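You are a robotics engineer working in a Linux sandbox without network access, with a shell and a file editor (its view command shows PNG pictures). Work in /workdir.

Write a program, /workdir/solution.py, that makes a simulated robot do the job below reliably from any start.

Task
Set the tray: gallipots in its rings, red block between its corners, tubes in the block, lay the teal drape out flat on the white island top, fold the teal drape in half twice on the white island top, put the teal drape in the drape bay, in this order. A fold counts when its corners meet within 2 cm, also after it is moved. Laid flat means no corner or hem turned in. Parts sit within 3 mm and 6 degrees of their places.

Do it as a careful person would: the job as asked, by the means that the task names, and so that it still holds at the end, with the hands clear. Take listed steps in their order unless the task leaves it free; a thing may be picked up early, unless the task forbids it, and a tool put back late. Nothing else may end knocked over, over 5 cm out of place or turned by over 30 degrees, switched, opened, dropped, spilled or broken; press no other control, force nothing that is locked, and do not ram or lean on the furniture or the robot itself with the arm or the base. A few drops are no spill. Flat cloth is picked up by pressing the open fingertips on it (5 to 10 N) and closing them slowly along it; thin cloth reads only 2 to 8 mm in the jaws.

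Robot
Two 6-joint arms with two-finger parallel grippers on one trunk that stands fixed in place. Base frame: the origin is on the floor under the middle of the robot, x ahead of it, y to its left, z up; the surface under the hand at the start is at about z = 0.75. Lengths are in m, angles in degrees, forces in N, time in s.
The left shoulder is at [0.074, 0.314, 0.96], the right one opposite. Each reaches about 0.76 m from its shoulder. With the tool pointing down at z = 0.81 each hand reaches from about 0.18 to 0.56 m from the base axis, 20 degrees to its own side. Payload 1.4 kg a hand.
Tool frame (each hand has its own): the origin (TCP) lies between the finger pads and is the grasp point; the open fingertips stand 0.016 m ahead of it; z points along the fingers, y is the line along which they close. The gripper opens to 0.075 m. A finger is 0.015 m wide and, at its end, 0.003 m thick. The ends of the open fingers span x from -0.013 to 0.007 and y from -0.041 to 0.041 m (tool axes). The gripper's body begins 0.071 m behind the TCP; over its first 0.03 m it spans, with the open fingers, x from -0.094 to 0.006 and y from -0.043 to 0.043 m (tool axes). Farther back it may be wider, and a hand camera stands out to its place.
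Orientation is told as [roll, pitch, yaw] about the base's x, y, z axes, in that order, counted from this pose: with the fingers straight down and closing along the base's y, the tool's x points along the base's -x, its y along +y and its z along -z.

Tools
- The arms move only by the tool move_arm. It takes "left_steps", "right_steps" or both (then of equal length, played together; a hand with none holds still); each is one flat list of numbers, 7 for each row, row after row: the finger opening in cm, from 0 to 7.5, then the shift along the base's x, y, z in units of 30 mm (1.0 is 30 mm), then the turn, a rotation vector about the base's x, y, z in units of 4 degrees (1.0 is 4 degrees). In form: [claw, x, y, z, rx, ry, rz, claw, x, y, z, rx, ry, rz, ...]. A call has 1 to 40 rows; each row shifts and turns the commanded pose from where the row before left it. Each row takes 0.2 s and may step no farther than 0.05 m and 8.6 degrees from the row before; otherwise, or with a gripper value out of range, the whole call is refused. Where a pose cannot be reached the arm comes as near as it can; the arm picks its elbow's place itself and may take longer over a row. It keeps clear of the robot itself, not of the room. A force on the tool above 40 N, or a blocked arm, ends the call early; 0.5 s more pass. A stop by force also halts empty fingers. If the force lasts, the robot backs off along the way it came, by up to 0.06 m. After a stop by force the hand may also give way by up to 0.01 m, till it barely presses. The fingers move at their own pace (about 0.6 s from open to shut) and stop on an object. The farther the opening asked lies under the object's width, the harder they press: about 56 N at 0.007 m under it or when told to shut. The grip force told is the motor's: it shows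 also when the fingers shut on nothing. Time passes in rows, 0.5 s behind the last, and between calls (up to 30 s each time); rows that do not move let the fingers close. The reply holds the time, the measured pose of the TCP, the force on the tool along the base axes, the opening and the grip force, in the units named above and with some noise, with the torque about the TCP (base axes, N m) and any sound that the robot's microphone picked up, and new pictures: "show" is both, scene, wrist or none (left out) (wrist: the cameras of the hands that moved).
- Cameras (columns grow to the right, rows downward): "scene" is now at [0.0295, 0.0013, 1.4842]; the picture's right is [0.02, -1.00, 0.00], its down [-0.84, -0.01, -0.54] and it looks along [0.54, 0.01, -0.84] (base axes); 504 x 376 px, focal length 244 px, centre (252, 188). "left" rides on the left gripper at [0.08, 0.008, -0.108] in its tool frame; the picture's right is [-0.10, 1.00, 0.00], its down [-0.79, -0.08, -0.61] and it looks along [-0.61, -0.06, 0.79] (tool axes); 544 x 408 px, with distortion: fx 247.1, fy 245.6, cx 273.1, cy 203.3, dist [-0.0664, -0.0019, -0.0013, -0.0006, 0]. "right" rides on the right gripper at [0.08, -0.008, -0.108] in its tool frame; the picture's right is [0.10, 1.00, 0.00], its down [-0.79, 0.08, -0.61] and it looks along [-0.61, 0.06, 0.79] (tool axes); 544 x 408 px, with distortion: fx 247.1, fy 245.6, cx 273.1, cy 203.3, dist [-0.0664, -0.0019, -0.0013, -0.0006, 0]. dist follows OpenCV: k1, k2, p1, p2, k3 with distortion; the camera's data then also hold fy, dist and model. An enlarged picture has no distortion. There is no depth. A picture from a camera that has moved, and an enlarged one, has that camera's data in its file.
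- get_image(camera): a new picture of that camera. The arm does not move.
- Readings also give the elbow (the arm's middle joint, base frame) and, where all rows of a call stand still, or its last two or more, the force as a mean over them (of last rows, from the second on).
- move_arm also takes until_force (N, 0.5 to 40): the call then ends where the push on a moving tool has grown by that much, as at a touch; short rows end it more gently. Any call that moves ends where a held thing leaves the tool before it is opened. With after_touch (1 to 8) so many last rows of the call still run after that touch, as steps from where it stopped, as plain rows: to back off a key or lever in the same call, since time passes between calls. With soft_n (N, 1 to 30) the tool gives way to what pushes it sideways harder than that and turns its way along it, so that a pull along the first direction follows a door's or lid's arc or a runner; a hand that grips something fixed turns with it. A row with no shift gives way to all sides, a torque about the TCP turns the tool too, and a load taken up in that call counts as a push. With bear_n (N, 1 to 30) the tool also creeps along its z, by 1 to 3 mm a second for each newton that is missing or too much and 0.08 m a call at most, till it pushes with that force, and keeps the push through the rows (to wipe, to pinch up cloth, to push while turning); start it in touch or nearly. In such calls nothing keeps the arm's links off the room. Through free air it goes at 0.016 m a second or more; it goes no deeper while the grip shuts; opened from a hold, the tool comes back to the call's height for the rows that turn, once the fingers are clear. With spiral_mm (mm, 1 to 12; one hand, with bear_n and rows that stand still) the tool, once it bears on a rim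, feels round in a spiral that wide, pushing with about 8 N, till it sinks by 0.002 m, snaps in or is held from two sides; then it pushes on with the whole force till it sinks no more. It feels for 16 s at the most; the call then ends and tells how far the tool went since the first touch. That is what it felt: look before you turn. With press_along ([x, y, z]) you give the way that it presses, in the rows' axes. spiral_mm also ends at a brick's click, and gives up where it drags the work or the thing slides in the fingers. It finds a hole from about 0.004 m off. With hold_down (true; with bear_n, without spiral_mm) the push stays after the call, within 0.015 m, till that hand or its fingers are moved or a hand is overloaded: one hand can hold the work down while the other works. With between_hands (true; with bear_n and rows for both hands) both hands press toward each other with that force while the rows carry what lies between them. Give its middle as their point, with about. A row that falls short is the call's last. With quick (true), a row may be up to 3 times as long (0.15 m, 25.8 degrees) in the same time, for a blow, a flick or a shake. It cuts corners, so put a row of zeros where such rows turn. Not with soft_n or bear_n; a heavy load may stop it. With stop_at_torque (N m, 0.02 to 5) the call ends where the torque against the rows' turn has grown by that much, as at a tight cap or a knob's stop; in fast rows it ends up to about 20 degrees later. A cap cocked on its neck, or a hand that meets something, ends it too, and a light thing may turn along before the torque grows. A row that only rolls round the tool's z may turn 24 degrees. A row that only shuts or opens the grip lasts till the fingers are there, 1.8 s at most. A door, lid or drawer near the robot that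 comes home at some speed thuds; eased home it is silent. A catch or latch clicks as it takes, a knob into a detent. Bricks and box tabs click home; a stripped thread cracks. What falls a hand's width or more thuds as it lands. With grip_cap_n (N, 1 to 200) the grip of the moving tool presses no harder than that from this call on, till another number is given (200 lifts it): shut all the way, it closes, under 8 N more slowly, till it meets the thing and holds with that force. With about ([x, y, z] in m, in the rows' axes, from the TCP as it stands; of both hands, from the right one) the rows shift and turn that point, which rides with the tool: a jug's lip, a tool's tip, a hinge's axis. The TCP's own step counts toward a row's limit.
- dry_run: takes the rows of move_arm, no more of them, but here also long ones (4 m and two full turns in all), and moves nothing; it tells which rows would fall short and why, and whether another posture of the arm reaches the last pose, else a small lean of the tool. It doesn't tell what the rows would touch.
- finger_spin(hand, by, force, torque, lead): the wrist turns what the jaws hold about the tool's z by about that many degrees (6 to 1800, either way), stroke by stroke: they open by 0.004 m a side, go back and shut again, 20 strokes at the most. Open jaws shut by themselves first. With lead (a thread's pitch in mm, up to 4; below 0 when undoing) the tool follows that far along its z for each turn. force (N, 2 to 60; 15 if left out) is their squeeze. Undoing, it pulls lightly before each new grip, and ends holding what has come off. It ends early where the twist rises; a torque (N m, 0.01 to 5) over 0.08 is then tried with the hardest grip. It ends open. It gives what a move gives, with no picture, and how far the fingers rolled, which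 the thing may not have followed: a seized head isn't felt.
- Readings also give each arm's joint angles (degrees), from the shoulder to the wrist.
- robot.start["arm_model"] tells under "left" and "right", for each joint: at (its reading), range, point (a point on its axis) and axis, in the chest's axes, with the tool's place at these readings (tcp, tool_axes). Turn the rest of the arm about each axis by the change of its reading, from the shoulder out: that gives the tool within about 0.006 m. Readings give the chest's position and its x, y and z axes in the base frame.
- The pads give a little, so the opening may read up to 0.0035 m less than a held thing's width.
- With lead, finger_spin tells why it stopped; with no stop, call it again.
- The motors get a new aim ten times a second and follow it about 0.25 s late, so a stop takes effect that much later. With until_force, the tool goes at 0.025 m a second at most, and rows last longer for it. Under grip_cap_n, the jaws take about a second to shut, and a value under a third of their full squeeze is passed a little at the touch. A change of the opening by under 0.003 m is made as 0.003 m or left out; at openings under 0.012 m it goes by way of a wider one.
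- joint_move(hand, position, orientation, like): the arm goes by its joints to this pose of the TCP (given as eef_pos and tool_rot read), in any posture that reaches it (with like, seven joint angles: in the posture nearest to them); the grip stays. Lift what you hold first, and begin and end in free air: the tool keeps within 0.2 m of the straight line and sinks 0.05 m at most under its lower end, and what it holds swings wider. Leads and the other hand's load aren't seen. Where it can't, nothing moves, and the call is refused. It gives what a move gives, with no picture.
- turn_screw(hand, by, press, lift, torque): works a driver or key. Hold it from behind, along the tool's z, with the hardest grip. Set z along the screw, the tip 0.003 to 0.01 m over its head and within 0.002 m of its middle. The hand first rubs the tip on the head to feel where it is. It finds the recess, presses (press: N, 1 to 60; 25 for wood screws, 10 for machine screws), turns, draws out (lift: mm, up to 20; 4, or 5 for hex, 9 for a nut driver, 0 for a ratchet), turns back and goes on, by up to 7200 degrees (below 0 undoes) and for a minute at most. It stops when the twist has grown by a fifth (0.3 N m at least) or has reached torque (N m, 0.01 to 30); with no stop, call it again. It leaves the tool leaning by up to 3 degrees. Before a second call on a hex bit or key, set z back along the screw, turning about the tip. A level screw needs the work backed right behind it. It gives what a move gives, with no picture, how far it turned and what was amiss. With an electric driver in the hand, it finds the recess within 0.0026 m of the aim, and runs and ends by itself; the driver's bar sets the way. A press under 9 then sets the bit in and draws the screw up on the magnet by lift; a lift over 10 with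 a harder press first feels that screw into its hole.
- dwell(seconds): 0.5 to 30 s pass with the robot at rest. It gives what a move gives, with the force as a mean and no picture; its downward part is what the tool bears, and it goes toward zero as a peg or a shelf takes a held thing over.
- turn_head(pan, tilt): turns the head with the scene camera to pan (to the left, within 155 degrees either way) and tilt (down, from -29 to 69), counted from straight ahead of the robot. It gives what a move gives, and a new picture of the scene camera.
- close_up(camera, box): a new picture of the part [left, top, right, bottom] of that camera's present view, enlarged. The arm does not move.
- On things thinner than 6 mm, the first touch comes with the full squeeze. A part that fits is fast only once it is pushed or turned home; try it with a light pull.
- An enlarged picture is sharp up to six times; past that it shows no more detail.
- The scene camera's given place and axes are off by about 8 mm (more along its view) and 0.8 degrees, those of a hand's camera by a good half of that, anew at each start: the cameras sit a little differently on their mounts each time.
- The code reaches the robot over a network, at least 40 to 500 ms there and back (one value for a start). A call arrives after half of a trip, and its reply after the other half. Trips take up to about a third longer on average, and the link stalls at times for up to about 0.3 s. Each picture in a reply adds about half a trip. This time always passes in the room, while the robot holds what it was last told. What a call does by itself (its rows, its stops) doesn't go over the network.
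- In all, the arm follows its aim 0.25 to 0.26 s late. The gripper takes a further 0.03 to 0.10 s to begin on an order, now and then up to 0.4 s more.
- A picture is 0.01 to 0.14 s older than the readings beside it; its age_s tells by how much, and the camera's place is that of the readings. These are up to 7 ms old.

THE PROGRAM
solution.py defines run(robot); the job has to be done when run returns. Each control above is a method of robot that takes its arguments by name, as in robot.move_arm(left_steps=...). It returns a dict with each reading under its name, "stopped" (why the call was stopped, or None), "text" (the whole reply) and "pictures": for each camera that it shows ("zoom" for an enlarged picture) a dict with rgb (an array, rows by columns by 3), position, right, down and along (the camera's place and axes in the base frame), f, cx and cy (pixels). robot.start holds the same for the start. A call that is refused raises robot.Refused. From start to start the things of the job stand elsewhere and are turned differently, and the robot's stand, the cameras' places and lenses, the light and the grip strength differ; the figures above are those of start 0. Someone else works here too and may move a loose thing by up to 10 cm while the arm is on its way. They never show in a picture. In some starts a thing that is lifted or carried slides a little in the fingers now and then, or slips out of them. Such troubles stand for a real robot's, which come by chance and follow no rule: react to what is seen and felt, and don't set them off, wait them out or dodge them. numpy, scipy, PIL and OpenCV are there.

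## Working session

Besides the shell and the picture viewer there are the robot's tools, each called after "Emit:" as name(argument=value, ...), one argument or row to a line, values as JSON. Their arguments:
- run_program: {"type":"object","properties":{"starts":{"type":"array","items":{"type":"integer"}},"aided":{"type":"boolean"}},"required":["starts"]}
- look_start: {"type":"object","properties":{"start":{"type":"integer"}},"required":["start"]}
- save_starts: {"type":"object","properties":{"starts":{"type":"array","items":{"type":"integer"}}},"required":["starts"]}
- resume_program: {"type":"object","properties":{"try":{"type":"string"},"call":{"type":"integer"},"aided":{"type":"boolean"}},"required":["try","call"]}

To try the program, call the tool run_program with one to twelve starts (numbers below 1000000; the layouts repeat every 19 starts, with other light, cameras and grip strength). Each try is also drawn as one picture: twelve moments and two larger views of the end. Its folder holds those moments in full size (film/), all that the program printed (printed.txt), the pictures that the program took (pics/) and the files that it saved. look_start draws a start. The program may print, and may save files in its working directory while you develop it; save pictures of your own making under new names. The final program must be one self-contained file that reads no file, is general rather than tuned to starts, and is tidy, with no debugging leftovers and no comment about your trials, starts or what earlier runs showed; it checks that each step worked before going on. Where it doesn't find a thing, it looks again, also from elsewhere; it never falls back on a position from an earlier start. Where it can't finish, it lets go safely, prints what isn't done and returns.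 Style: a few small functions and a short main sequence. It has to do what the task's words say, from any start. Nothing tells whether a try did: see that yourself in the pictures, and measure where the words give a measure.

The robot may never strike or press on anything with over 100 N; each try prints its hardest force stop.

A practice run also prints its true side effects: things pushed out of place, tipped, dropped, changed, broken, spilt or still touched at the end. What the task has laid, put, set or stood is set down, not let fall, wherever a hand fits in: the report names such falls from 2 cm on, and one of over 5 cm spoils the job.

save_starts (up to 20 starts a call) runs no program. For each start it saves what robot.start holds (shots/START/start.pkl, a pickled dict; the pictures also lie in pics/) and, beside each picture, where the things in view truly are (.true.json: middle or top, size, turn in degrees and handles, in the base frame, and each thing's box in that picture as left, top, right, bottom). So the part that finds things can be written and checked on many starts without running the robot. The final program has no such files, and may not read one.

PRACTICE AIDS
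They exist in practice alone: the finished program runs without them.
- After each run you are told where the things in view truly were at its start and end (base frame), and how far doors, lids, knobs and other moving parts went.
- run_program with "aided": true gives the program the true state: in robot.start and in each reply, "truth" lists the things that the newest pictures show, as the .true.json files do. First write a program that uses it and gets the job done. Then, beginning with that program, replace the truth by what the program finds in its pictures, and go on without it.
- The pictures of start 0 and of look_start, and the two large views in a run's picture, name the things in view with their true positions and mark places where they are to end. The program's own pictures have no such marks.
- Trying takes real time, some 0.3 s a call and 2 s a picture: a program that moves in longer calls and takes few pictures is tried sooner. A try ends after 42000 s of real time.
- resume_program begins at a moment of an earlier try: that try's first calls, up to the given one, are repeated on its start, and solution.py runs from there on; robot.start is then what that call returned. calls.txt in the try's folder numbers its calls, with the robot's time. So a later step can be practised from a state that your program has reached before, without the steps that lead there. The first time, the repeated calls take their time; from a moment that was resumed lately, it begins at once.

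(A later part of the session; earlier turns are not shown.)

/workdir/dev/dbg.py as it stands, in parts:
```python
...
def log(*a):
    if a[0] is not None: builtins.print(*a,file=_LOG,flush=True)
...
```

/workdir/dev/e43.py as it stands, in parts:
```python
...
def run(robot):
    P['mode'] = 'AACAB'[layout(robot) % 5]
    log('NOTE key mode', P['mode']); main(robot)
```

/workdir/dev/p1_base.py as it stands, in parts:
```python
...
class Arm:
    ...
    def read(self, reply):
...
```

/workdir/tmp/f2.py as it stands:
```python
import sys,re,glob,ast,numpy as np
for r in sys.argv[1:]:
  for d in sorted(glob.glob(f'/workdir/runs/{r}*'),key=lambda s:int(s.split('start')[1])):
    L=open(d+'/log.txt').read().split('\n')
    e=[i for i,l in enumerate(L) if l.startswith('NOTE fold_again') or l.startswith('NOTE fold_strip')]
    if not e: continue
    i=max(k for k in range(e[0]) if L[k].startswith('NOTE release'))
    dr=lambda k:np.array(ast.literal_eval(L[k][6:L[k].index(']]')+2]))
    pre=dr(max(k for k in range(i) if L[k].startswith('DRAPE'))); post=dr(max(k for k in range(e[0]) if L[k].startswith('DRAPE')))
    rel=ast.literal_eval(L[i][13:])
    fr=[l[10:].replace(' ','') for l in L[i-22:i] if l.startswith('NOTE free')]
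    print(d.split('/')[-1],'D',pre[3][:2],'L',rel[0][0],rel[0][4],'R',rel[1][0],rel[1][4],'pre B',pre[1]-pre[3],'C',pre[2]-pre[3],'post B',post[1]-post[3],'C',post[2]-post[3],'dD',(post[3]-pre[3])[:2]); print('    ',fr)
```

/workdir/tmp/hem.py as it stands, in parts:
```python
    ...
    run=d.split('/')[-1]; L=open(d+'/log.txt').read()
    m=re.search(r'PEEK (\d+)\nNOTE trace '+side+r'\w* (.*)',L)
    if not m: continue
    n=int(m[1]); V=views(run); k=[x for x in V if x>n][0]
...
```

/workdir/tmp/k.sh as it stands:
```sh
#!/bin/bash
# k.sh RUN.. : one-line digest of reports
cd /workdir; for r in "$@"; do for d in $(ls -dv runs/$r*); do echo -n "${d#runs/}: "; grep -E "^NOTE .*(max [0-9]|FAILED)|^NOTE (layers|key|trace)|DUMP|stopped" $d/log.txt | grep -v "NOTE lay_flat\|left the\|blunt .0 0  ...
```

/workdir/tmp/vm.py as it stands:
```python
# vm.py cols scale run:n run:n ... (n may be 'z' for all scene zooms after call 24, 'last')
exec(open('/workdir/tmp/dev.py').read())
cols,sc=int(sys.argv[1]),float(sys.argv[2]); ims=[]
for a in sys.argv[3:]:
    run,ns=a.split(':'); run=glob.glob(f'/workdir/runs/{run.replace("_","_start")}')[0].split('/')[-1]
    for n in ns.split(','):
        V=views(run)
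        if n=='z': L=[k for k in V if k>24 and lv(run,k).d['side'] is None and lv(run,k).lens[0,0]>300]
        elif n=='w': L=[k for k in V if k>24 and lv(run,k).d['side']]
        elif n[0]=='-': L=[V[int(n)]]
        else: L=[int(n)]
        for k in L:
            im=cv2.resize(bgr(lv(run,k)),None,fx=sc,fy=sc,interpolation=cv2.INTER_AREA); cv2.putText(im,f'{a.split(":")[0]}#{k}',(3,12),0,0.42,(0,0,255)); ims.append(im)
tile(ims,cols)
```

Emit:
run_program(
  starts=[20,21,23,25,26,28,29,30,33,34,35,36],
  aided=true,
)

```text
start 20: the program ran to its end; ended at 475 s after 215 calls; force stops 0; side effects: none; picture: runs/097_start20/film.png
truly, at the start (base frame, m): steel gallipot middle [0.282, 0.377, 0.765], turned 84.0 degrees; steel gallipot middle [0.344, 0.351, 0.765], turned -84.0 degrees; red tube block middle [0.429, 0.376, 0.764], turned -93.0 degrees; flushing tube middle [0.496, 0.386, 0.794], turned -88.0 degrees; flushing tube middle [0.54, 0.387, 0.794], turned -88.0 degrees; teal drape middle [0.413, -0.225, 0.756], its own corners [[0.325, -0.072, 0.751], [0.269, -0.42, 0.751], [0.482, -0.356, 0.751], [0.538, -0.023, 0.752]], 47% lying open; white island top top [0.475, -0.165, 0.75], turned -90.0 degrees; drape bay top [0.486, 0.18, 0.754], turned -90.0 degrees; transfer tray middle [0.428, 0.18, 0.76], turned -90.0 degrees; white tube stand middle [0.518, 0.387, 0.763], turned -88.0 degrees; island labels drawer middle [0.36, 0.115, 0.617], slid to 0.0 (shut 0.0, open 0.361)
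truly, at the end (base frame, m): steel gallipot middle [0.282, 0.377, 0.765], turned 84.0 degrees; steel gallipot middle [0.344, 0.351, 0.765], turned -84.0 degrees; red tube block middle [0.429, 0.376, 0.764], turned -93.0 degrees; flushing tube middle [0.496, 0.386, 0.794], turned -88.0 degrees; flushing tube middle [0.54, 0.387, 0.794], turned -88.0 degrees; teal drape middle [0.472, 0.171, 0.759], its own corners [[0.513, 0.057, 0.757], [0.534, 0.045, 0.775], [0.521, 0.051, 0.774], [0.515, 0.059, 0.755]], 27% lying open; white island top top [0.475, -0.165, 0.75], turned -90.0 degrees; drape bay top [0.486, 0.18, 0.754], turned -90.0 degrees; island denuding drawer middle [0.36, -0.495, 0.617], slid to 0.0 (shut 0.0, open 0.361); yellow carry incubator lid middle [0.329, -0.905, 0.913], turned to -0.0 degrees (shut 0.0, open 95.0); white tube stand middle [0.518, 0.387, 0.763], turned -88.0 degrees; yellow carry incubator middle [0.34, -0.905, 0.838], turned 90.0 degrees
truly, parts that move: island labels drawer slides from 0 (shut) to 361 (open) mm: 0 at the start, 0 to 0 on the way, 0 at the end; island denuding drawer slides from 0 (shut) to 361 (open) mm: 0 at the start, 0 to 0 on the way, 0 at the end; yellow carry incubator lid turns from 0 (shut) to 95 (open) degrees: -0 at the start, -0 to -0 on the way, -0 at the end; island tissue drawer slides from 0 (shut) to 361 (open) mm: 0 at the start, 0 to 0 on the way, 0 at the end; island blocks drawer slides from 0 (shut) to 361 (open) mm: 0 at the start, 0 to 0 on the way, 0 at the end; island fourth cable flap turns from 0 (shut) to 95 (open) degrees: -0 at the start, -0 to -0 on the way, -0 at the end; island third cable flap turns from 0 (shut) to 95 (open) degrees: -0 at the start, -0 to -0 on the way, -0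 at the end

start 21: the program ran to its end; ended at 463 s after 224 calls; force stops 0; side effects: none; picture: runs/097_start21/film.png
truly, at the start (base frame, m): steel gallipot middle [0.286, 0.352, 0.765], turned -104.0 degrees; steel gallipot middle [0.37, 0.327, 0.765], turned -84.0 degrees; red tube block middle [0.484, 0.326, 0.764], turned -111.0 degrees; flushing tube middle [0.573, 0.314, 0.794], turned -62.0 degrees; flushing tube middle [0.612, 0.335, 0.794], turned -62.0 degrees; teal drape middle [0.353, -0.274, 0.756], its own corners [[0.236, -0.142, 0.751], [0.249, -0.494, 0.751], [0.446, -0.39, 0.751], [0.435, -0.053, 0.751]], 48% lying open; white island top top [0.475, -0.215, 0.75], turned -90.0 degrees; drape bay top [0.486, 0.13, 0.754], turned -90.0 degrees; transfer tray middle [0.428, 0.13, 0.76], turned -90.0 degrees; island labels drawer middle [0.36, 0.065, 0.617], slid to 0.0 (shut 0.0, open 0.361)
truly, at the end (base frame, m): steel gallipot middle [0.286, 0.352, 0.765], turned -104.0 degrees; steel gallipot middle [0.37, 0.327, 0.765], turned -84.0 degrees; red tube block middle [0.484, 0.326, 0.764], turned -111.0 degrees; flushing tube middle [0.573, 0.314, 0.794], turned -62.0 degrees; flushing tube middle [0.612, 0.335, 0.794], turned -62.0 degrees; teal drape middle [0.481, 0.13, 0.76], its own corners [[0.545, 0.014, 0.756], [0.55, 0.019, 0.757], [0.537, 0.017, 0.76], [0.547, 0.014, 0.755]], 24% lying open; white island top top [0.475, -0.215, 0.75], turned -90.0 degrees; drape bay top [0.486, 0.13, 0.754], turned -90.0 degrees; island denuding drawer middle [0.36, -0.545, 0.617], slid to 0.0 (shut 0.0, open 0.361)
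truly, parts that move: island labels drawer slides from 0 (shut) to 361 (open) mm: 0 at the start, 0 to 0 on the way, 0 at the end; island denuding drawer slides from 0 (shut) to 361 (open) mm: 0 at the start, 0 to 0 on the way, 0 at the end; yellow carry incubator lid turns from 0 (shut) to 95 (open) degrees: -0 at the start, -0 to -0 on the way, -0 at the end; island tissue drawer slides from 0 (shut) to 361 (open) mm: 0 at the start, 0 to 0 on the way, 0 at the end; island blocks drawer slides from 0 (shut) to 361 (open) mm: 0 at the start, 0 to 0 on the way, 0 at the end; island fourth cable flap turns from 0 (shut) to 95 (open) degrees: -0 at the start, -0 to -0 on the way, -0 at the end; island third cable flap turns from 0 (shut) to 95 (open) degrees: -0 at the start, -0 to -0 on the way, -0 at the end

start 23: the program ran to its end; ended at 421 s after 226 calls; force stops 0; side effects: none; picture: runs/097_start23/film.png
truly, at the start (base frame, m): steel gallipot middle [0.306, 0.308, 0.765], turned -158.0 degrees; steel gallipot middle [0.438, 0.328, 0.765], turned -105.0 degrees; red tube block middle [0.497, 0.331, 0.764], turned -91.0 degrees; flushing tube middle [0.553, 0.345, 0.794], turned -90.0 degrees; flushing tube middle [0.597, 0.345, 0.794], turned -90.0 degrees; teal drape middle [0.443, -0.259, 0.756], its own corners [[0.305, -0.148, 0.751], [0.378, -0.493, 0.751], [0.554, -0.357, 0.751], [0.486, -0.026, 0.751]], 47% lying open; white island top top [0.525, -0.215, 0.75], turned -90.0 degrees; drape bay top [0.536, 0.13, 0.754], turned -90.0 degrees; transfer tray middle [0.478, 0.13, 0.76], turned -90.0 degrees; island labels drawer middle [0.41, 0.065, 0.617], slid to 0.0 (shut 0.0, open 0.361); white tube stand middle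 [0.575, 0.345, 0.763], turned -90.0 degrees
truly, at the end (base frame, m): steel gallipot middle [0.306, 0.308, 0.765], turned -158.0 degrees; steel gallipot middle [0.438, 0.328, 0.765], turned -105.0 degrees; red tube block middle [0.497, 0.331, 0.764], turned -91.0 degrees; flushing tube middle [0.553, 0.345, 0.794], turned -90.0 degrees; flushing tube middle [0.597, 0.345, 0.794], turned -90.0 degrees; teal drape middle [0.524, 0.126, 0.762], its own corners [[0.578, 0.004, 0.767], [0.577, 0.029, 0.759], [0.553, 0.008, 0.771], [0.584, 0.007, 0.755]], 23% lying open; white island top top [0.525, -0.215, 0.75], turned -90.0 degrees; drape bay top [0.536, 0.13, 0.754], turned -90.0 degrees; island denuding drawer middle [0.41, -0.545, 0.617], slid to 0.0 (shut 0.0, open 0.361)
truly, parts that move: island labels drawer slides from 0 (shut) to 361 (open) mm: 0 at the start, 0 to 0 on the way, 0 at the end; island denuding drawer slides from 0 (shut) to 361 (open) mm: 0 at the start, 0 to 0 on the way, 0 at the end; island tissue drawer slides from 0 (shut) to 361 (open) mm: 0 at the start, 0 to 0 on the way, 0 at the end; island blocks drawer slides from 0 (shut) to 361 (open) mm: 0 at the start, 0 to 0 on the way, 0 at the end; island fourth cable flap turns from 0 (shut) to 95 (open) degrees: -0 at the start, -0 to -0 on the way, -0 at the end; island third cable flap turns from 0 (shut) to 95 (open) degrees: -0 at the start, -0 to -0 on the way, -0 at the end

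start 25: the program ran to its end; ended at 430 s after 219 calls; force stops 0; side effects: none; picture: runs/097_start25/film.png
truly, at the start (base frame, m): steel gallipot middle [0.335, 0.45, 0.765], turned -66.0 degrees; steel gallipot middle [0.407, 0.444, 0.765], turned -100.0 degrees; red tube block middle [0.478, 0.443, 0.764], turned -91.0 degrees; flushing tube middle [0.542, 0.437, 0.794], turned -93.0 degrees; flushing tube middle [0.586, 0.435, 0.794], turned -93.0 degrees; teal drape middle [0.432, -0.176, 0.756], its own corners [[0.348, -0.021, 0.751], [0.283, -0.368, 0.751], [0.497, -0.309, 0.751], [0.562, 0.022, 0.751]], 48% lying open; white island top top [0.525, -0.115, 0.75], turned -90.0 degrees; drape bay top [0.536, 0.23, 0.754], turned -90.0 degrees; transfer tray middle [0.478, 0.23, 0.76], turned -90.0 degrees; island labels drawer middle [0.41, 0.165, 0.617], slid to 0.0 (shut 0.0, open 0.361)
truly, at the end (base frame, m): steel gallipot middle [0.335, 0.45, 0.765], turned -66.0 degrees; steel gallipot middle [0.407, 0.444, 0.765], turned -100.0 degrees; red tube block middle [0.478, 0.443, 0.764], turned -91.0 degrees; flushing tube middle [0.542, 0.437, 0.794], turned -93.0 degrees; flushing tube middle [0.586, 0.435, 0.794], turned -93.0 degrees; teal drape middle [0.529, 0.228, 0.76], its own corners [[0.583, 0.115, 0.756], [0.601, 0.111, 0.755], [0.584, 0.11, 0.758], [0.585, 0.116, 0.755]], 26% lying open; white island top top [0.525, -0.115, 0.75], turned -90.0 degrees; drape bay top [0.536, 0.23, 0.754], turned -90.0 degrees; yellow carry incubator lid middle [0.379, -0.855, 0.913], turned to -0.0 degrees (shut 0.0, open 95.0); yellow carry incubator middle [0.39, -0.855, 0.838], turned 90.0 degrees; island denuding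 drawer middle [0.41, -0.445, 0.617], slid to 0.0 (shut 0.0, open 0.361); white tube stand middle [0.564, 0.436, 0.763], turned -93.0 degrees
truly, parts that move: island labels drawer slides from 0 (shut) to 361 (open) mm: 0 at the start, 0 to 0 on the way, 0 at the end; yellow carry incubator lid turns from 0 (shut) to 95 (open) degrees: -0 at the start, -0 to -0 on the way, -0 at the end; island denuding drawer slides from 0 (shut) to 361 (open) mm: 0 at the start, 0 to 0 on the way, 0 at the end; island tissue drawer slides from 0 (shut) to 361 (open) mm: 0 at the start, 0 to 0 on the way, 0 at the end; island blocks drawer slides from 0 (shut) to 361 (open) mm: 0 at the start, 0 to 0 on the way, 0 at the end; island fourth cable flap turns from 0 (shut) to 95 (open) degrees: -0 at the start, -0 to -0 on the way, -0 at the end; island third cable flap turns from 0 (shut) to 95 (open) degrees: -0 at the start, -0 to -0 on the way, -0 at the end

start 26: the program ran to its end; ended at 448 s after 218 calls; force stops 0; side effects: none; picture: runs/097_start26/film.png
truly, at the start (base frame, m): steel gallipot middle [0.292, 0.447, 0.765], turned -98.0 degrees; steel gallipot middle [0.354, 0.402, 0.765], turned -90.0 degrees; red tube block middle [0.469, 0.431, 0.764], turned -92.0 degrees; flushing tube middle [0.595, 0.449, 0.794], turned -102.0 degrees; flushing tube middle [0.638, 0.44, 0.794], turned -102.0 degrees; teal drape middle [0.428, -0.198, 0.756], its own corners [[0.322, -0.057, 0.751], [0.308, -0.41, 0.751], [0.512, -0.32, 0.751], [0.527, 0.017, 0.751]], 47% lying open; white island top top [0.525, -0.115, 0.75], turned -90.0 degrees; drape bay top [0.536, 0.23, 0.754], turned -90.0 degrees; transfer tray middle [0.478, 0.23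, 0.76], turned -90.0 degrees; island labels drawer middle [0.41, 0.165, 0.617], slid to 0.0 (shut 0.0, open 0.361)
truly, at the end (base frame, m): steel gallipot middle [0.292, 0.447, 0.765], turned -98.0 degrees; steel gallipot middle [0.354, 0.402, 0.765], turned -90.0 degrees; red tube block middle [0.469, 0.431, 0.764], turned -92.0 degrees; flushing tube middle [0.595, 0.449, 0.794], turned -102.0 degrees; flushing tube middle [0.638, 0.44, 0.794], turned -102.0 degrees; teal drape middle [0.528, 0.221, 0.761], its own corners [[0.587, 0.108, 0.757], [0.598, 0.104, 0.762], [0.588, 0.107, 0.761], [0.588, 0.111, 0.755]], 25% lying open; white island top top [0.525, -0.115, 0.75], turned -90.0 degrees; drape bay top [0.536, 0.23, 0.754], turned -90.0 degrees; yellow carry incubator lid middle [0.379, -0.855, 0.913], turned to -0.0 degrees (shut 0.0, open 95.0); island denuding drawer middle [0.41, -0.445, 0.617], slid to 0.0 (shut 0.0, open 0.361); yellow carry incubator middle [0.39, -0.855, 0.838], turned 90.0 degrees
truly, parts that move: island labels drawer slides from 0 (shut) to 361 (open) mm: 0 at the start, 0 to 0 on the way, 0 at the end; yellow carry incubator lid turns from 0 (shut) to 95 (open) degrees: -0 at the start, -0 to -0 on the way, -0 at the end; island denuding drawer slides from 0 (shut) to 361 (open) mm: 0 at the start, 0 to 0 on the way, 0 at the end; island tissue drawer slides from 0 (shut) to 361 (open) mm: 0 at the start, 0 to 0 on the way, 0 at the end; island blocks drawer slides from 0 (shut) to 361 (open) mm: 0 at the start, 0 to 0 on the way, 0 at the end; yellow carry incubator power switch turns from -11 (shut) to 11 (open) degrees: -11 at the start, -11 to -11 on the way, -11 at the end; island fourth cable flap turns from 0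 (shut) to 95 (open) degrees: -0 at the start, -0 to -0 on the way, -0 at the end; island third cable flap turns from 0 (shut) to 95 (open) degrees: -0 at the start, -0 to -0 on the way, -0 at the end

start 28: the program ran to its end; ended at 422 s after 181 calls; force stops 0; side effects: none; picture: runs/097_start28/film.png
truly, at the start (base frame, m): steel gallipot middle [0.295, 0.306, 0.765], turned -78.0 degrees; steel gallipot middle [0.361, 0.283, 0.765], turned -91.0 degrees; red tube block middle [0.435, 0.279, 0.764], turned -99.0 degrees; flushing tube middle [0.529, 0.255, 0.794], turned -75.0 degrees; flushing tube middle [0.571, 0.266, 0.794], turned -75.0 degrees; teal drape middle [0.462, -0.344, 0.756], its own corners [[0.314, -0.248, 0.751], [0.423, -0.584, 0.751], [0.583, -0.43, 0.751], [0.482, -0.108, 0.751]], 48% lying open; white island top top [0.475, -0.265, 0.75], turned -90.0 degrees; drape bay top [0.486, 0.08, 0.754], turned -90.0 degrees; transfer tray middle [0.428, 0.08, 0.76], turned -90.0 degrees; island labels drawer middle [0.36, 0.015, 0.617], slid to 0.0 (shut 0.0, open 0.361); white tube stand middle [0.55, 0.261, 0.763], turned -75.0 degrees
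truly, at the end (base frame, m): steel gallipot middle [0.295, 0.306, 0.765], turned -78.0 degrees; steel gallipot middle [0.361, 0.283, 0.765], turned -91.0 degrees; red tube block middle [0.435, 0.279, 0.764], turned -99.0 degrees; flushing tube middle [0.529, 0.255, 0.794], turned -75.0 degrees; flushing tube middle [0.571, 0.266, 0.794], turned -75.0 degrees; teal drape middle [0.384, -0.229, 0.757], its own corners [[0.423, -0.346, 0.758], [0.469, -0.322, 0.765], [0.424, -0.331, 0.764], [0.429, -0.333, 0.751]], 25% lying open; white island top top [0.475, -0.265, 0.75], turned -90.0 degrees; drape bay top [0.486, 0.08, 0.754], turned -90.0 degrees; island denuding drawer middle [0.36, -0.595, 0.617], slid to 0.0 (shut 0.0, open 0.361)
truly, parts that move: island labels drawer slides from 0 (shut) to 361 (open) mm: 0 at the start, 0 to 0 on the way, 0 at the end; island denuding drawer slides from 0 (shut) to 361 (open) mm: 0 at the start, 0 to 0 on the way, 0 at the end; island tissue drawer slides from 0 (shut) to 361 (open) mm: 0 at the start, 0 to 0 on the way, 0 at the end; island third cable flap turns from 0 (shut) to 95 (open) degrees: -0 at the start, -0 to -0 on the way, -0 at the end; island blocks drawer slides from 0 (shut) to 361 (open) mm: 0 at the start, 0 to 0 on the way, 0 at the end; island fourth cable flap turns from 0 (shut) to 95 (open) degrees: -0 at the start, -0 to -0 on the way, -0 at the end
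Stopped because the corners of the second fold do not meet. Not done: fold it in half again, put the drape in its bay.

start 29: the program ran to its end; ended at 401 s after 221 calls; force stops 0; side effects: none; picture: runs/097_start29/film.png
truly, at the start (base frame, m): steel gallipot middle [0.323, 0.312, 0.765], turned 144.0 degrees; steel gallipot middle [0.421, 0.3, 0.765], turned -82.0 degrees; red tube block middle [0.497, 0.337, 0.764], turned -100.0 degrees; flushing tube middle [0.571, 0.342, 0.794], turned -99.0 degrees; flushing tube middle [0.615, 0.335, 0.794], turned -99.0 degrees; teal drape middle [0.485, -0.261, 0.756], its own corners [[0.338, -0.164, 0.751], [0.444, -0.501, 0.751], [0.605, -0.347, 0.751], [0.507, -0.026, 0.751]], 47% lying open; white island top top [0.525, -0.215, 0.75], turned -90.0 degrees; drape bay top [0.536, 0.13, 0.754], turned -90.0 degrees; transfer tray middle [0.478, 0.13, 0.76], turned -90.0 degrees; white tube stand middle [0.593, 0.339, 0.763], turned -99.0 degrees; island labels drawer middle [0.41, 0.065, 0.617], slid to 0.0 (shut 0.0, open 0.361)
truly, at the end (base frame, m): steel gallipot middle [0.323, 0.312, 0.765], turned 144.0 degrees; steel gallipot middle [0.421, 0.3, 0.765], turned -82.0 degrees; red tube block middle [0.497, 0.337, 0.764], turned -100.0 degrees; flushing tube middle [0.571, 0.342, 0.794], turned -99.0 degrees; flushing tube middle [0.615, 0.335, 0.794], turned -99.0 degrees; teal drape middle [0.532, 0.122, 0.761], its own corners [[0.581, 0.011, 0.757], [0.602, 0.001, 0.774], [0.587, 0.003, 0.773], [0.588, 0.019, 0.755]], 27% lying open; white island top top [0.525, -0.215, 0.75], turned -90.0 degrees; drape bay top [0.536, 0.13, 0.754], turned -90.0 degrees;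 island denuding drawer middle [0.41, -0.545, 0.617], slid to 0.0 (shut 0.0, open 0.361)
truly, parts that move: island labels drawer slides from 0 (shut) to 361 (open) mm: 0 at the start, 0 to 0 on the way, 0 at the end; island denuding drawer slides from 0 (shut) to 361 (open) mm: 0 at the start, 0 to 0 on the way, 0 at the end; island tissue drawer slides from 0 (shut) to 361 (open) mm: 0 at the start, 0 to 0 on the way, 0 at the end; island blocks drawer slides from 0 (shut) to 361 (open) mm: 0 at the start, 0 to 0 on the way, 0 at the end; island third cable flap turns from 0 (shut) to 95 (open) degrees: -0 at the start, -0 to -0 on the way, -0 at the end; island fourth cable flap turns from 0 (shut) to 95 (open) degrees: -0 at the start, -0 to -0 on the way, -0 at the end

start 30: the program ran to its end; ended at 400 s after 217 calls; force stops 0; side effects: none; picture: runs/097_start30/film.png
truly, at the start (base frame, m): steel gallipot middle [0.26, 0.421, 0.765], turned 161.0 degrees; steel gallipot middle [0.35, 0.411, 0.765], turned -94.0 degrees; red tube block middle [0.465, 0.419, 0.764], turned 109.0 degrees; flushing tube middle [0.581, 0.422, 0.794], turned -111.0 degrees; flushing tube middle [0.623, 0.407, 0.794], turned -111.0 degrees; teal drape middle [0.469, -0.171, 0.756], its own corners [[0.376, -0.021, 0.751], [0.332, -0.371, 0.751], [0.543, -0.3, 0.751], [0.587, 0.035, 0.751]], 47% lying open; white island top top [0.475, -0.115, 0.75], turned -90.0 degrees; drape bay top [0.486, 0.23, 0.754], turned -90.0 degrees; transfer tray middle [0.428, 0.23, 0.76], turned -90.0 degrees; white tube stand middle [0.602, 0.414, 0.763], turned -111.0 degrees; island labels drawer middle [0.36, 0.165, 0.617], slid to 0.0 (shut 0.0, open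 0.361)
truly, at the end (base frame, m): steel gallipot middle [0.26, 0.421, 0.765], turned 161.0 degrees; steel gallipot middle [0.35, 0.411, 0.765], turned -94.0 degrees; red tube block middle [0.465, 0.419, 0.764], turned 109.0 degrees; flushing tube middle [0.581, 0.422, 0.794], turned -111.0 degrees; flushing tube middle [0.623, 0.407, 0.794], turned -111.0 degrees; teal drape middle [0.48, 0.222, 0.76], its own corners [[0.529, 0.11, 0.757], [0.549, 0.101, 0.775], [0.534, 0.104, 0.773], [0.533, 0.115, 0.755]], 27% lying open; white island top top [0.475, -0.115, 0.75], turned -90.0 degrees; drape bay top [0.486, 0.23, 0.754], turned -90.0 degrees; yellow carry incubator lid middle [0.329, -0.855, 0.913], turned to -0.0 degrees (shut 0.0, open 95.0); island denuding drawer middle [0.36, -0.445, 0.617], slid to 0.0 (shut 0.0, open 0.361); yellow carry incubator middle [0.34, -0.855, 0.838], turned 90.0 degrees; yellow carry incubator power switch middle [0.472, -0.793, 0.807], turned to -11.0 degrees (shut -11.0, open 11.0); yellow carry incubator latch middle [0.447, -0.855, 0.933], turned to 0.0 degrees (shut 0.0, open 90.0); transfer tray middle [0.428, 0.23, 0.76], turned -90.0 degrees
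truly, parts that move: island labels drawer slides from 0 (shut) to 361 (open) mm: 0 at the start, 0 to 0 on the way, 0 at the end; island denuding drawer slides from 0 (shut) to 361 (open) mm: 0 at the start, 0 to 0 on the way, 0 at the end; yellow carry incubator lid turns from 0 (shut) to 95 (open) degrees: -0 at the start, -0 to -0 on the way, -0 at the end; yellow carry incubator latch turns from 0 (shut) to 90 (open) degrees: 0 at the start, 0 to 0 on the way, 0 at the end; island tissue drawer slides from 0 (shut) to 361 (open) mm: 0 at the start, 0 to 0 on the way, 0 at the end; island fourth cable flap turns from 0 (shut) to 95 (open) degrees: -0 at the start, -0 to -0 on the way, -0 at the end; island blocks drawer slides from 0 (shut) to 361 (open) mm: 0 at the start, 0 to 0 on the way, 0 at the end; island third cable flap turns from 0 (shut) to 95 (open) degrees: -0 at the start, -0 to -0 on the way, -0 at the end

start 33: the program ran to its end; ended at 278 s after 124 calls; force stops 0; side effects: none; picture: runs/097_start33/film.png
truly, at the start (base frame, m): steel gallipot middle [0.297, 0.261, 0.765], turned -72.0 degrees; steel gallipot middle [0.381, 0.255, 0.765], turned 105.0 degrees; red tube block middle [0.491, 0.275, 0.764], turned -83.0 degrees; flushing tube middle [0.564, 0.294, 0.794], turned -93.0 degrees; flushing tube middle [0.608, 0.292, 0.794], turned -93.0 degrees; teal drape middle [0.379, -0.332, 0.756], its own corners [[0.26, -0.202, 0.751], [0.279, -0.554, 0.751], [0.473, -0.445, 0.751], [0.458, -0.109, 0.751]], 47% lying open; white island top top [0.475, -0.265, 0.75], turned -90.0 degrees; drape bay top [0.486, 0.08, 0.754], turned -90.0 degrees; transfer tray middle [0.428, 0.08, 0.76], turned -90.0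 degrees; island labels drawer middle [0.36, 0.015, 0.617], slid to 0.0 (shut 0.0, open 0.361); white tube stand middle [0.586, 0.293, 0.763], turned -93.0 degrees
truly, at the end (base frame, m): steel gallipot middle [0.297, 0.261, 0.765], turned -72.0 degrees; steel gallipot middle [0.381, 0.255, 0.765], turned 105.0 degrees; red tube block middle [0.491, 0.275, 0.764], turned -83.0 degrees; flushing tube middle [0.564, 0.294, 0.794], turned -93.0 degrees; flushing tube middle [0.608, 0.292, 0.794], turned -93.0 degrees; teal drape middle [0.627, -0.29, 0.753], its own corners [[0.688, -0.111, 0.757], [0.659, -0.463, 0.755], [0.72, -0.469, 0.751], [0.733, -0.112, 0.751]], 50% lying open; white island top top [0.475, -0.265, 0.75], turned -90.0 degrees; drape bay top [0.486, 0.08, 0.754], turned -90.0 degrees; island denuding drawer middle [0.36, -0.595, 0.617], slid to 0.0 (shut 0.0, open 0.361)
truly, parts that move: island labels drawer slides from 0 (shut) to 361 (open) mm: 0 at the start, 0 to 0 on the way, 0 at the end; island denuding drawer slides from 0 (shut) to 361 (open) mm: 0 at the start, 0 to 0 on the way, 0 at the end; island blocks drawer slides from 0 (shut) to 361 (open) mm: 0 at the start, 0 to 0 on the way, 0 at the end; island fourth cable flap turns from 0 (shut) to 95 (open) degrees: -0 at the start, -0 to -0 on the way, -0 at the end; island third cable flap turns from 0 (shut) to 95 (open) degrees: -0 at the start, -0 to -0 on the way, -0 at the end
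Stopped because the drape is out of the right arm's reach. Not done: fold the drape in half, fold it in half again, put the drape in its bay.

start 34: the program ran to its end; ended at 438 s after 236 calls; force stops 0; side effects: none; picture: runs/097_start34/film.png
truly, at the start (base frame, m): steel gallipot middle [0.284, 0.257, 0.765], turned -91.0 degrees; steel gallipot middle [0.36, 0.287, 0.765], turned 32.0 degrees; red tube block middle [0.437, 0.266, 0.764], turned -104.0 degrees; flushing tube middle [0.498, 0.283, 0.794], turned -99.0 degrees; flushing tube middle [0.542, 0.276, 0.794], turned -99.0 degrees; teal drape middle [0.414, -0.339, 0.756], its own corners [[0.265, -0.245, 0.751], [0.379, -0.579, 0.751], [0.537, -0.422, 0.751], [0.43, -0.102, 0.751]], 48% lying open; white island top top [0.475, -0.265, 0.75], turned -90.0 degrees; drape bay top [0.486, 0.08, 0.754], turned -90.0 degrees; transfer tray middle [0.428, 0.08, 0.76], turned -90.0 degrees; white tube stand middle [0.52, 0.279, 0.763], turned -99.0 degrees; island labels drawer middle [0.36, 0.015, 0.617], slid to 0.0 (shut 0.0, open 0.361)
truly, at the end (base frame, m): steel gallipot middle [0.284, 0.257, 0.765], turned -91.0 degrees; steel gallipot middle [0.36, 0.287, 0.765], turned 32.0 degrees; red tube block middle [0.437, 0.266, 0.764], turned -104.0 degrees; flushing tube middle [0.498, 0.283, 0.794], turned -99.0 degrees; flushing tube middle [0.542, 0.276, 0.794], turned -99.0 degrees; teal drape middle [0.549, -0.24, 0.754], its own corners [[0.611, -0.345, 0.753], [0.628, -0.361, 0.751], [0.622, -0.354, 0.758], [0.617, -0.332, 0.751]], 29% lying open; white island top top [0.475, -0.265, 0.75], turned -90.0 degrees; drape bay top [0.486, 0.08, 0.754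], turned -90.0 degrees; island denuding drawer middle [0.36, -0.595, 0.617], slid to 0.0 (shut 0.0, open 0.361)
truly, parts that move: island labels drawer slides from 0 (shut) to 361 (open) mm: 0 at the start, 0 to 0 on the way, 0 at the end; island denuding drawer slides from 0 (shut) to 361 (open) mm: 0 at the start, 0 to 0 on the way, 0 at the end; island blocks drawer slides from 0 (shut) to 361 (open) mm: 0 at the start, 0 to 0 on the way, 0 at the end; island third cable flap turns from 0 (shut) to 95 (open) degrees: -0 at the start, -0 to -0 on the way, -0 at the end; island fourth cable flap turns from 0 (shut) to 95 (open) degrees: -0 at the start, -0 to -0 on the way, -0 at the end
Stopped because the drape's hem was not where it had been seen. Not done: put the drape in its bay.

start 35: the program ran to its end; ended at 357 s after 181 calls; force stops 0; side effects: none; picture: runs/097_start35/film.png
truly, at the start (base frame, m): steel gallipot middle [0.262, 0.363, 0.765], turned -61.0 degrees; steel gallipot middle [0.371, 0.385, 0.765], turned -90.0 degrees; red tube block middle [0.444, 0.384, 0.764], turned -98.0 degrees; flushing tube middle [0.533, 0.353, 0.794], turned -83.0 degrees; flushing tube middle [0.577, 0.358, 0.794], turned -83.0 degrees; teal drape middle [0.407, -0.274, 0.756], its own corners [[0.333, -0.114, 0.751], [0.246, -0.456, 0.751], [0.464, -0.411, 0.751], [0.549, -0.084, 0.751]], 48% lying open; white island top top [0.475, -0.165, 0.75], turned -90.0 degrees; drape bay top [0.486, 0.18, 0.754], turned -90.0 degrees; transfer tray middle [0.428, 0.18, 0.76], turned -90.0 degrees; island labels drawer middle [0.36, 0.115, 0.617], slid to 0.0 (shut 0.0, open 0.361); white tube stand middle [0.555, 0.356, 0.763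], turned -83.0 degrees
truly, at the end (base frame, m): steel gallipot middle [0.262, 0.363, 0.765], turned -61.0 degrees; steel gallipot middle [0.371, 0.385, 0.765], turned -90.0 degrees; red tube block middle [0.444, 0.384, 0.764], turned -98.0 degrees; flushing tube middle [0.533, 0.353, 0.794], turned -83.0 degrees; flushing tube middle [0.577, 0.358, 0.794], turned -83.0 degrees; teal drape middle [0.372, -0.145, 0.756], its own corners [[0.413, -0.275, 0.759], [0.476, -0.228, 0.751], [0.47, -0.225, 0.754], [0.416, -0.268, 0.752]], 29% lying open; white island top top [0.475, -0.165, 0.75], turned -90.0 degrees; drape bay top [0.486, 0.18, 0.754], turned -90.0 degrees; island denuding drawer middle [0.36, -0.495, 0.617], slid to 0.0 (shut 0.0, open 0.361); yellow carry incubator lid middle [0.329, -0.905, 0.913], turned to -0.0 degrees (shut 0.0, open 95.0); yellow carry incubator middle [0.34, -0.905, 0.838], turned 90.0 degrees
truly, parts that move: island labels drawer slides from 0 (shut) to 361 (open) mm: 0 at the start, 0 to 0 on the way, 0 at the end; island denuding drawer slides from 0 (shut) to 361 (open) mm: 0 at the start, 0 to 0 on the way, 0 at the end; yellow carry incubator lid turns from 0 (shut) to 95 (open) degrees: -0 at the start, -0 to -0 on the way, -0 at the end; island tissue drawer slides from 0 (shut) to 361 (open) mm: 0 at the start, 0 to 0 on the way, 0 at the end; island blocks drawer slides from 0 (shut) to 361 (open) mm: 0 at the start, 0 to 0 on the way, 0 at the end; island fourth cable flap turns from 0 (shut) to 95 (open) degrees: -0 at the start, -0 to -0 on the way, -0 at the end; island third cable flap turns from 0 (shut) to 95 (open) degrees: -0 at the start, -0 to -0 on the way, -0 at the end
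Stopped because the corners of the second fold do not meet. Not done: fold it in half again, put the drape in its bay.

start 36: the program ran to its end; ended at 488 s after 224 calls; force stops 0; side effects: none; picture: runs/097_start36/film.png
truly, at the start (base frame, m): steel gallipot middle [0.27, 0.384, 0.765], turned -102.0 degrees; steel gallipot middle [0.338, 0.396, 0.765], turned 77.0 degrees; red tube block middle [0.433, 0.363, 0.764], turned -89.0 degrees; flushing tube middle [0.504, 0.361, 0.794], turned -74.0 degrees; flushing tube middle [0.546, 0.373, 0.794], turned -74.0 degrees; teal drape middle [0.376, -0.252, 0.756], its own corners [[0.3, -0.092, 0.751], [0.216, -0.435, 0.751], [0.434, -0.387, 0.751], [0.516, -0.061, 0.751]], 48% lying open; white island top top [0.475, -0.165, 0.75], turned -90.0 degrees; drape bay top [0.486, 0.18, 0.754], turned -90.0 degrees; transfer tray middle [0.428, 0.18, 0.76], turned -90.0 degrees; island labels drawer middle [0.36, 0.115, 0.617], slid to 0.0 (shut 0.0, open 0.361); white tube stand middle [0.525, 0.367, 0.763], turned -74.0 degrees
truly, at the end (base frame, m): steel gallipot middle [0.27, 0.384, 0.765], turned -102.0 degrees; steel gallipot middle [0.338, 0.396, 0.765], turned 77.0 degrees; red tube block middle [0.433, 0.363, 0.764], turned -89.0 degrees; flushing tube middle [0.504, 0.361, 0.794], turned -74.0 degrees; flushing tube middle [0.546, 0.373, 0.794], turned -74.0 degrees; teal drape middle [0.499, 0.068, 0.769], its own corners [[0.425, -0.069, 0.76], [0.464, -0.015, 0.755], [0.421, 0.274, 0.772], [0.426, -0.065, 0.752]], 32% lying open; white island top top [0.475, -0.165, 0.75], turned -90.0 degrees; drape bay top [0.486, 0.18, 0.754], turned -90.0 degrees;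 island denuding drawer middle [0.36, -0.495, 0.617], slid to 0.0 (shut 0.0, open 0.361); yellow carry incubator lid middle [0.329, -0.905, 0.913], turned to -0.0 degrees (shut 0.0, open 95.0); white tube stand middle [0.525, 0.367, 0.763], turned -74.0 degrees; yellow carry incubator middle [0.34, -0.905, 0.838], turned 90.0 degrees
truly, parts that move: island labels drawer slides from 0 (shut) to 361 (open) mm: 0 at the start, 0 to 0 on the way, 0 at the end; island denuding drawer slides from 0 (shut) to 361 (open) mm: 0 at the start, 0 to 0 on the way, 0 at the end; yellow carry incubator lid turns from 0 (shut) to 95 (open) degrees: -0 at the start, -0 to -0 on the way, -0 at the end; island tissue drawer slides from 0 (shut) to 361 (open) mm: 0 at the start, 0 to 0 on the way, 0 at the end; island blocks drawer slides from 0 (shut) to 361 (open) mm: 0 at the start, 0 to 0 on the way, 0 at the end; island fourth cable flap turns from 0 (shut) to 95 (open) degrees: -0 at the start, -0 to -0 on the way, -0 at the end; island third cable flap turns from 0 (shut) to 95 (open) degrees: -0 at the start, -0 to -0 on the way, -0 at the end
```

```bash
cd /workdir; tmp/k.sh 097 2>&1 | sed -E 's/hang [^;]*;//; s/obstacle [^;]*;//g; s/trace in[^;]*;//g; s/np.[a-z0-9]*//g' | cut -c1-900; python3 tmp/f2.py 097 | grep -v '^   '
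```

```text
097_start20: mode A;@21;@52;fold_once [6 -4 9,1 6 14] max 15;@87;turned [-2 -6 7,6 0 14] max 15;@100;gather r 0.0022 lean 42 [15. 9.];trace l (24 54) [411 -93,175 26];traced l 0.0025;t [-3 -6 7,2 12 18] max 21;g [-3 -7 7,-2 -5 5] max 10;trace r (6 54) [384 -269,143 28];traced r 0.0025;t [-2 -6 7,-1 -4 8] max 9;fold_again [-4 -7 1,20 -20 0,14 -17 2] max 28;@168;gather l 0.0032 lean 42 [15. 16.];stow [-2 -2 2,19 -14 20,6 -8 19] max 30;@215;
097_start21: mode C;@21;@60;fold_once [1 -4 10,-4 4 16] max 16;@94;turned [-3 -1 9,4 4 16] max 16;@107;gather l 0.0026 lean 36 [15. 13.];trace r (12 54) [401 -287,165 30];traced r 0.0026;t [-3 0 10,-1 3 3] max 10;g [-3 0 10,1 2 3] max 10;trace l (24 54) [400 -111,150 40];traced l 0.0024;t [-3 -1 10,2 1 3] max 10;fold_again [-3 -3 1,8 1 1,0 -1 4] max 11;@177;gather l 0.0037 lean 36 [18. 19.];stow [-2 0 1,3 5 2,-10 3 5] max 13;@224;
097_start23: mode B;@21;blunt [0 1 0 0];hang [419 422] C [28 -26 55] D [11 -20 37];@81;fold_once [10 -6 11,-2 5 17] max 17;@116;turned [-4 -11 9,3 5 18] max 18;@131;gather r 0.0019 lean 42 [ 9. 14.];trace l (12 54) [423 -102,172 25];traced l 0.0024;t [-5 -10 9,1 12 19] max 22;fold_again [-4 -13 3,1 15 6,-17 -13 16] max 34;@180;gather l 0.0031 lean 42 [22. 16.];stow [-6 -3 12,-7 22 4,-31 1 16] max 34;@226;
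097_start25: mode A;@21;@56;fold_once [3 -2 5,1 5 13] max 13;@91;turned [0 -3 4,5 0 13] max 13;@104;gather r 0.0022 lean 42 [15. 11.];trace l (24 54) [427 -90,178 22];traced l 0.0025;t [-4 -5 5,2 7 1] max 8;g [-3 -4 5,3 2 1] max 7;trace r (24 54) [408 -274,150 32];traced r 0.0025;t [-4 -4 5,0 3 2] max 7;fold_again [-4 -4 1,14 -4 2,4 -4 3] max 18;@175;gather l 0.0029 lean 42 [19. 13.];stow [-2 -1 1,16 -5 0,-1 -6 3] max 18;@219;
097_start26: mode C;@25;@56;fold_once [4 -3 10,5 6 11] max 13;@91;turned [-1 -6 7,6 -4 12] max 14;@104;gather l 0.0034 lean 42 [12. 14.];trace r (24 54) [422 -265,161 23];traced r 0.0025;t [-1 -6 8,0 -1 1] max 10;g [-2 -6 8,2 -4 -2] max 10;trace l (24 54) [409 -88,152 41];traced l 0.0025;t [-2 -5 8,2 -3 -2] max 9;fold_again [-1 -7 1,13 -10 0,7 -8 5] max 16;@172;gather l 0.007 lean 42 [16. 16.];stow [-1 -3 2,10 -7 7,0 -4 6] max 14;@218;
097_start28: mode B;@21;@52;lip 1727;[-62 -2 3,-52 1 4] max 62;lip 2179;[-49 2 5,-54 5 4] max 54;lip 2276;[7 -6 14,-63 24 3] max 67;fold_once [10 -5 8,8 6 11] max 14;@113;turned [-6 -11 8,5 -5 14] max 15;@128;gather r 0.002 lean 42 [15. 9.];trace l (24 54) [424 -144,164 26];traced l 0.0024;t [-7 -10 8,1 5 18] max 18;FAILED Failed(the corners of the second fold do not meet) fold_again 1685 fold_strip 1963 check_size 1609;
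097_start29: mode A;@21;@52;lip 1922;[-60 -1 5,-59 -1 5] max 60;fold_once [12 -8 6,3 3 14] max 15;@95;turned [-6 -11 6,3 -1 14] max 14;@108;gather r 0.0019 lean 42 [12. 11.];trace l (24 54) [430 -114,171 29];traced l 0.0025;t [-7 -10 7,1 8 18] max 19;g [-6 -11 7,-3 -5 2] max 14;trace r (12 54) [395 -281,137 47];traced r 0.0025;t [-6 -11 6,-5 -4 6] max 13;fold_again [-8 -10 0,15 -23 0,5 -18 6] max 27;@176;gather l 0.0028 lean 42 [15. 15.];stow [-7 -8 2,14 -18 19,-1 -16 18] max 29;@221;
097_start30: mode A;@21;@54;fold_once [6 -6 10,-4 0 14] max 14;@89;turned [-3 -8 10,-2 2 13] max 13;@104;gather r 0.002 lean 42 [13. 12.];trace l (24 54) [413 -93,170 31];traced l 0.0025;t [-5 -6 11,1 12 17] max 20;g [-4 -8 11,-4 -3 3] max 14;trace r (12 54) [401 -274,144 31];traced r 0.0025;t [-4 -7 11,-1 -3 9] max 13;fold_again [-4 -9 1,19 -22 0,5 -18 4] max 29;@172;gather l 0.0031 lean 42 [17. 14.];stow [-4 -5 2,16 -14 20,1 -11 18] max 29;@217;
097_start33: mode B;@21;@52;lip 1745;[-52 1 5,-58 3 4] max 58;lip 1600;[-47 3 5,-58 7 4] max 58;lip 1622;[-43 7 6,-60 15 3] max 61;lip 1461;[-42 12 6,-58 23 3] max 62;lip 1108;[-45 2 6,-61 6 4] max 61;FAILED Failed("the drape is out of the right arms reach") unroll_hem 1625 carry 1445 ease 1297;
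097_start34: mode A;@21;@60;lip 1995;[-49 -5 3,-59 -2 4] max 59;fold_once [12 -8 8,6 7 12] max 16;@109;turned [-6 -13 8,4 -4 12] max 16;@124;gather r 0.0022 lean 42 [10. 11.];trace l (30 54) [384 -143,168 33];traced l 0.0025;t [-6 -12 6,2 8 18] max 19;g [-6 -13 5,1 -5 12] max 15;trace r (36 48) [368 -324,150 24];traced r 0.0025;t [-6 -13 5,-1 -7 4] max 15;fold_again [-6 -13 2,11 -28 0,5 -22 7] max 30;@192;FAILED Slipped("the drapes hem was not where it had been seen") stow 1718 gather 1354 look_at_hem 1312;
097_start35: mode A;@21;@61;fold_once [6 -5 10,1 5 14] max 14;@96;turned [0 -8 7,5 1 15] max 15;@109;gather r 0.0018 lean 42 [10. 12.];trace l (24 54) [413 -72,115 10];traced l 0.0025;t [-3 -7 8,1 1 4] max 11;g [-3 -7 7,16 -17 2] max 23;trace r (24 54) [393 -165,65 42];clearance 0.029;traced r 0.0025;t [-3 -8 7,2 -5 2] max 11;FAILED Failed(the corners of the second fold do not meet) fold_again 1685 fold_strip 1963 check_size 1609;
097_start36: mode C;@21;@60;fold_once [0 -3 9,-1 4 14] max 14;@93;turned [-2 -2 9,4 1 14] max 14;@108;gather l 0.0027 lean 42 [17. 15.];trace r (24 54) [406 -286,160 28];traced r 0.0018;t [-3 0 10,2 -5 24] max 24;g [-3 -2 8,32 7 73] max 80;trace l (24 54) [396 -106,166 38];traced l 0.0018;t [-1 -1 8,71 -93 74] max 138;fold_again [1 -3 2,21 -3 0,-159 221 0] max 287;@179;gather l 0.0024 lean 42 [20. 15.];stow [-1 -4 8,38 50 3,-5 339 20] max 343;@224;
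097_start20 D [ 421 -315] L [-38, -22, 16] [0.12, -0.43, -0.9] R [-23, 21, 15] [-0.38, 0.47, -0.8] pre B [ -9 -17  52] C [-13 -14  51] post B [ 20 -20   0] C [ 14 -17   2] dD [0 0]
097_start21 D [ 443 -297] L [-38, -24, 16] [0.06, -0.41, -0.91] R [-23, 20, 16] [-0.32, 0.44, -0.84] pre B [-16   4  41] C [-18   2  41] post B [8 1 1] C [ 0 -1  4] dD [0 0]
097_start23 D [ 458 -286] L [-37, -24, 15] [0.05, -0.41, -0.91] R [-22, 9, 16] [-0.33, 0.44, -0.84] pre B [-17   6  31] C [-23 -12  20] post B [ 1 15  6] C [-17 -13  16] dD [1 0]
097_start25 D [ 452 -293] L [-37, -24, 18] [0.06, -0.43, -0.9] R [-22, 20, 15] [-0.31, 0.44, -0.84] pre B [-13   9  42] C [-14   6  44] post B [14 -4  2] C [ 4 -4  3] dD [0 0]
097_start26 D [ 455 -264] L [-35, -27, 15] [-0.01, -0.42, -0.91] R [-25, 20, 15] [-0.35, 0.42, -0.84] pre B [-9 -1 51] C [-10   4  53] post B [ 13 -10   0] C [ 7 -8  5] dD [ 0 -1]
097_start29 D [ 443 -318] L [-37, -23, 17] [0.13, -0.44, -0.89] R [-18, 21, 18] [-0.37, 0.46, -0.81] pre B [ -8 -11  58] C [-11  -5  57] post B [ 15 -23   0] C [  5 -18   6] dD [0 0]
097_start30 D [ 450 -299] L [-39, -25, 15] [0.07, -0.4, -0.91] R [-22, 20, 19] [-0.33, 0.43, -0.84] pre B [-10 -19  44] C [-17 -16  43] post B [ 19 -22   0] C [  5 -18   4] dD [ 0 -1]
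097_start34 D [ 459 -353] L [-37, -26, 17] [0.24, -0.44, -0.86] R [-23, 20, 15] [-0.32, 0.44, -0.84] pre B [-22 -22  49] C [-25 -15  50] post B [ 11 -28   0] C [  5 -22   7] dD [0 0]
097_start36 D [ 421 -302] L [-36, -29, 14] [0.02, -0.42, -0.91] R [-23, 15, 17] [-0.35, 0.4, -0.85] pre B [-4  9 41] C [-156  219   -1] post B [21 -3  0] C [-159  221    0] dD [0 0]
```

```bash
cd /workdir
cat > tmp/tp.py <<'E'
# tp.py scale side RUN_START.. : survey / touch-down / entry / before closing / closed, for the first trace of that side
import sys,re,glob,subprocess
sc,side=sys.argv[1:3]; args=[]
for a in sys.argv[3:]:
    L=open(f'/workdir/runs/{a.replace("_","_start")}/log.txt').read()
    m=re.search(r'PEEK (\d+)\nNOTE trace '+side,L); R=L[m.end():]
    ns=[m[1],re.search(r'#(\d+) get_image',R)[1]]+[re.search(k+r' (\d+)',R)[1] for k in ('PEEKE','PEEKC','PEEKW')]
    args.append(a+':'+','.join(ns))
subprocess.run(['python3','/workdir/tmp/vm.py','5',sc]+args)
E
python3 tmp/tp.py 0.62 r 097_21 097_26 097_36 097_20 097_35
```

```text
(no output)
```

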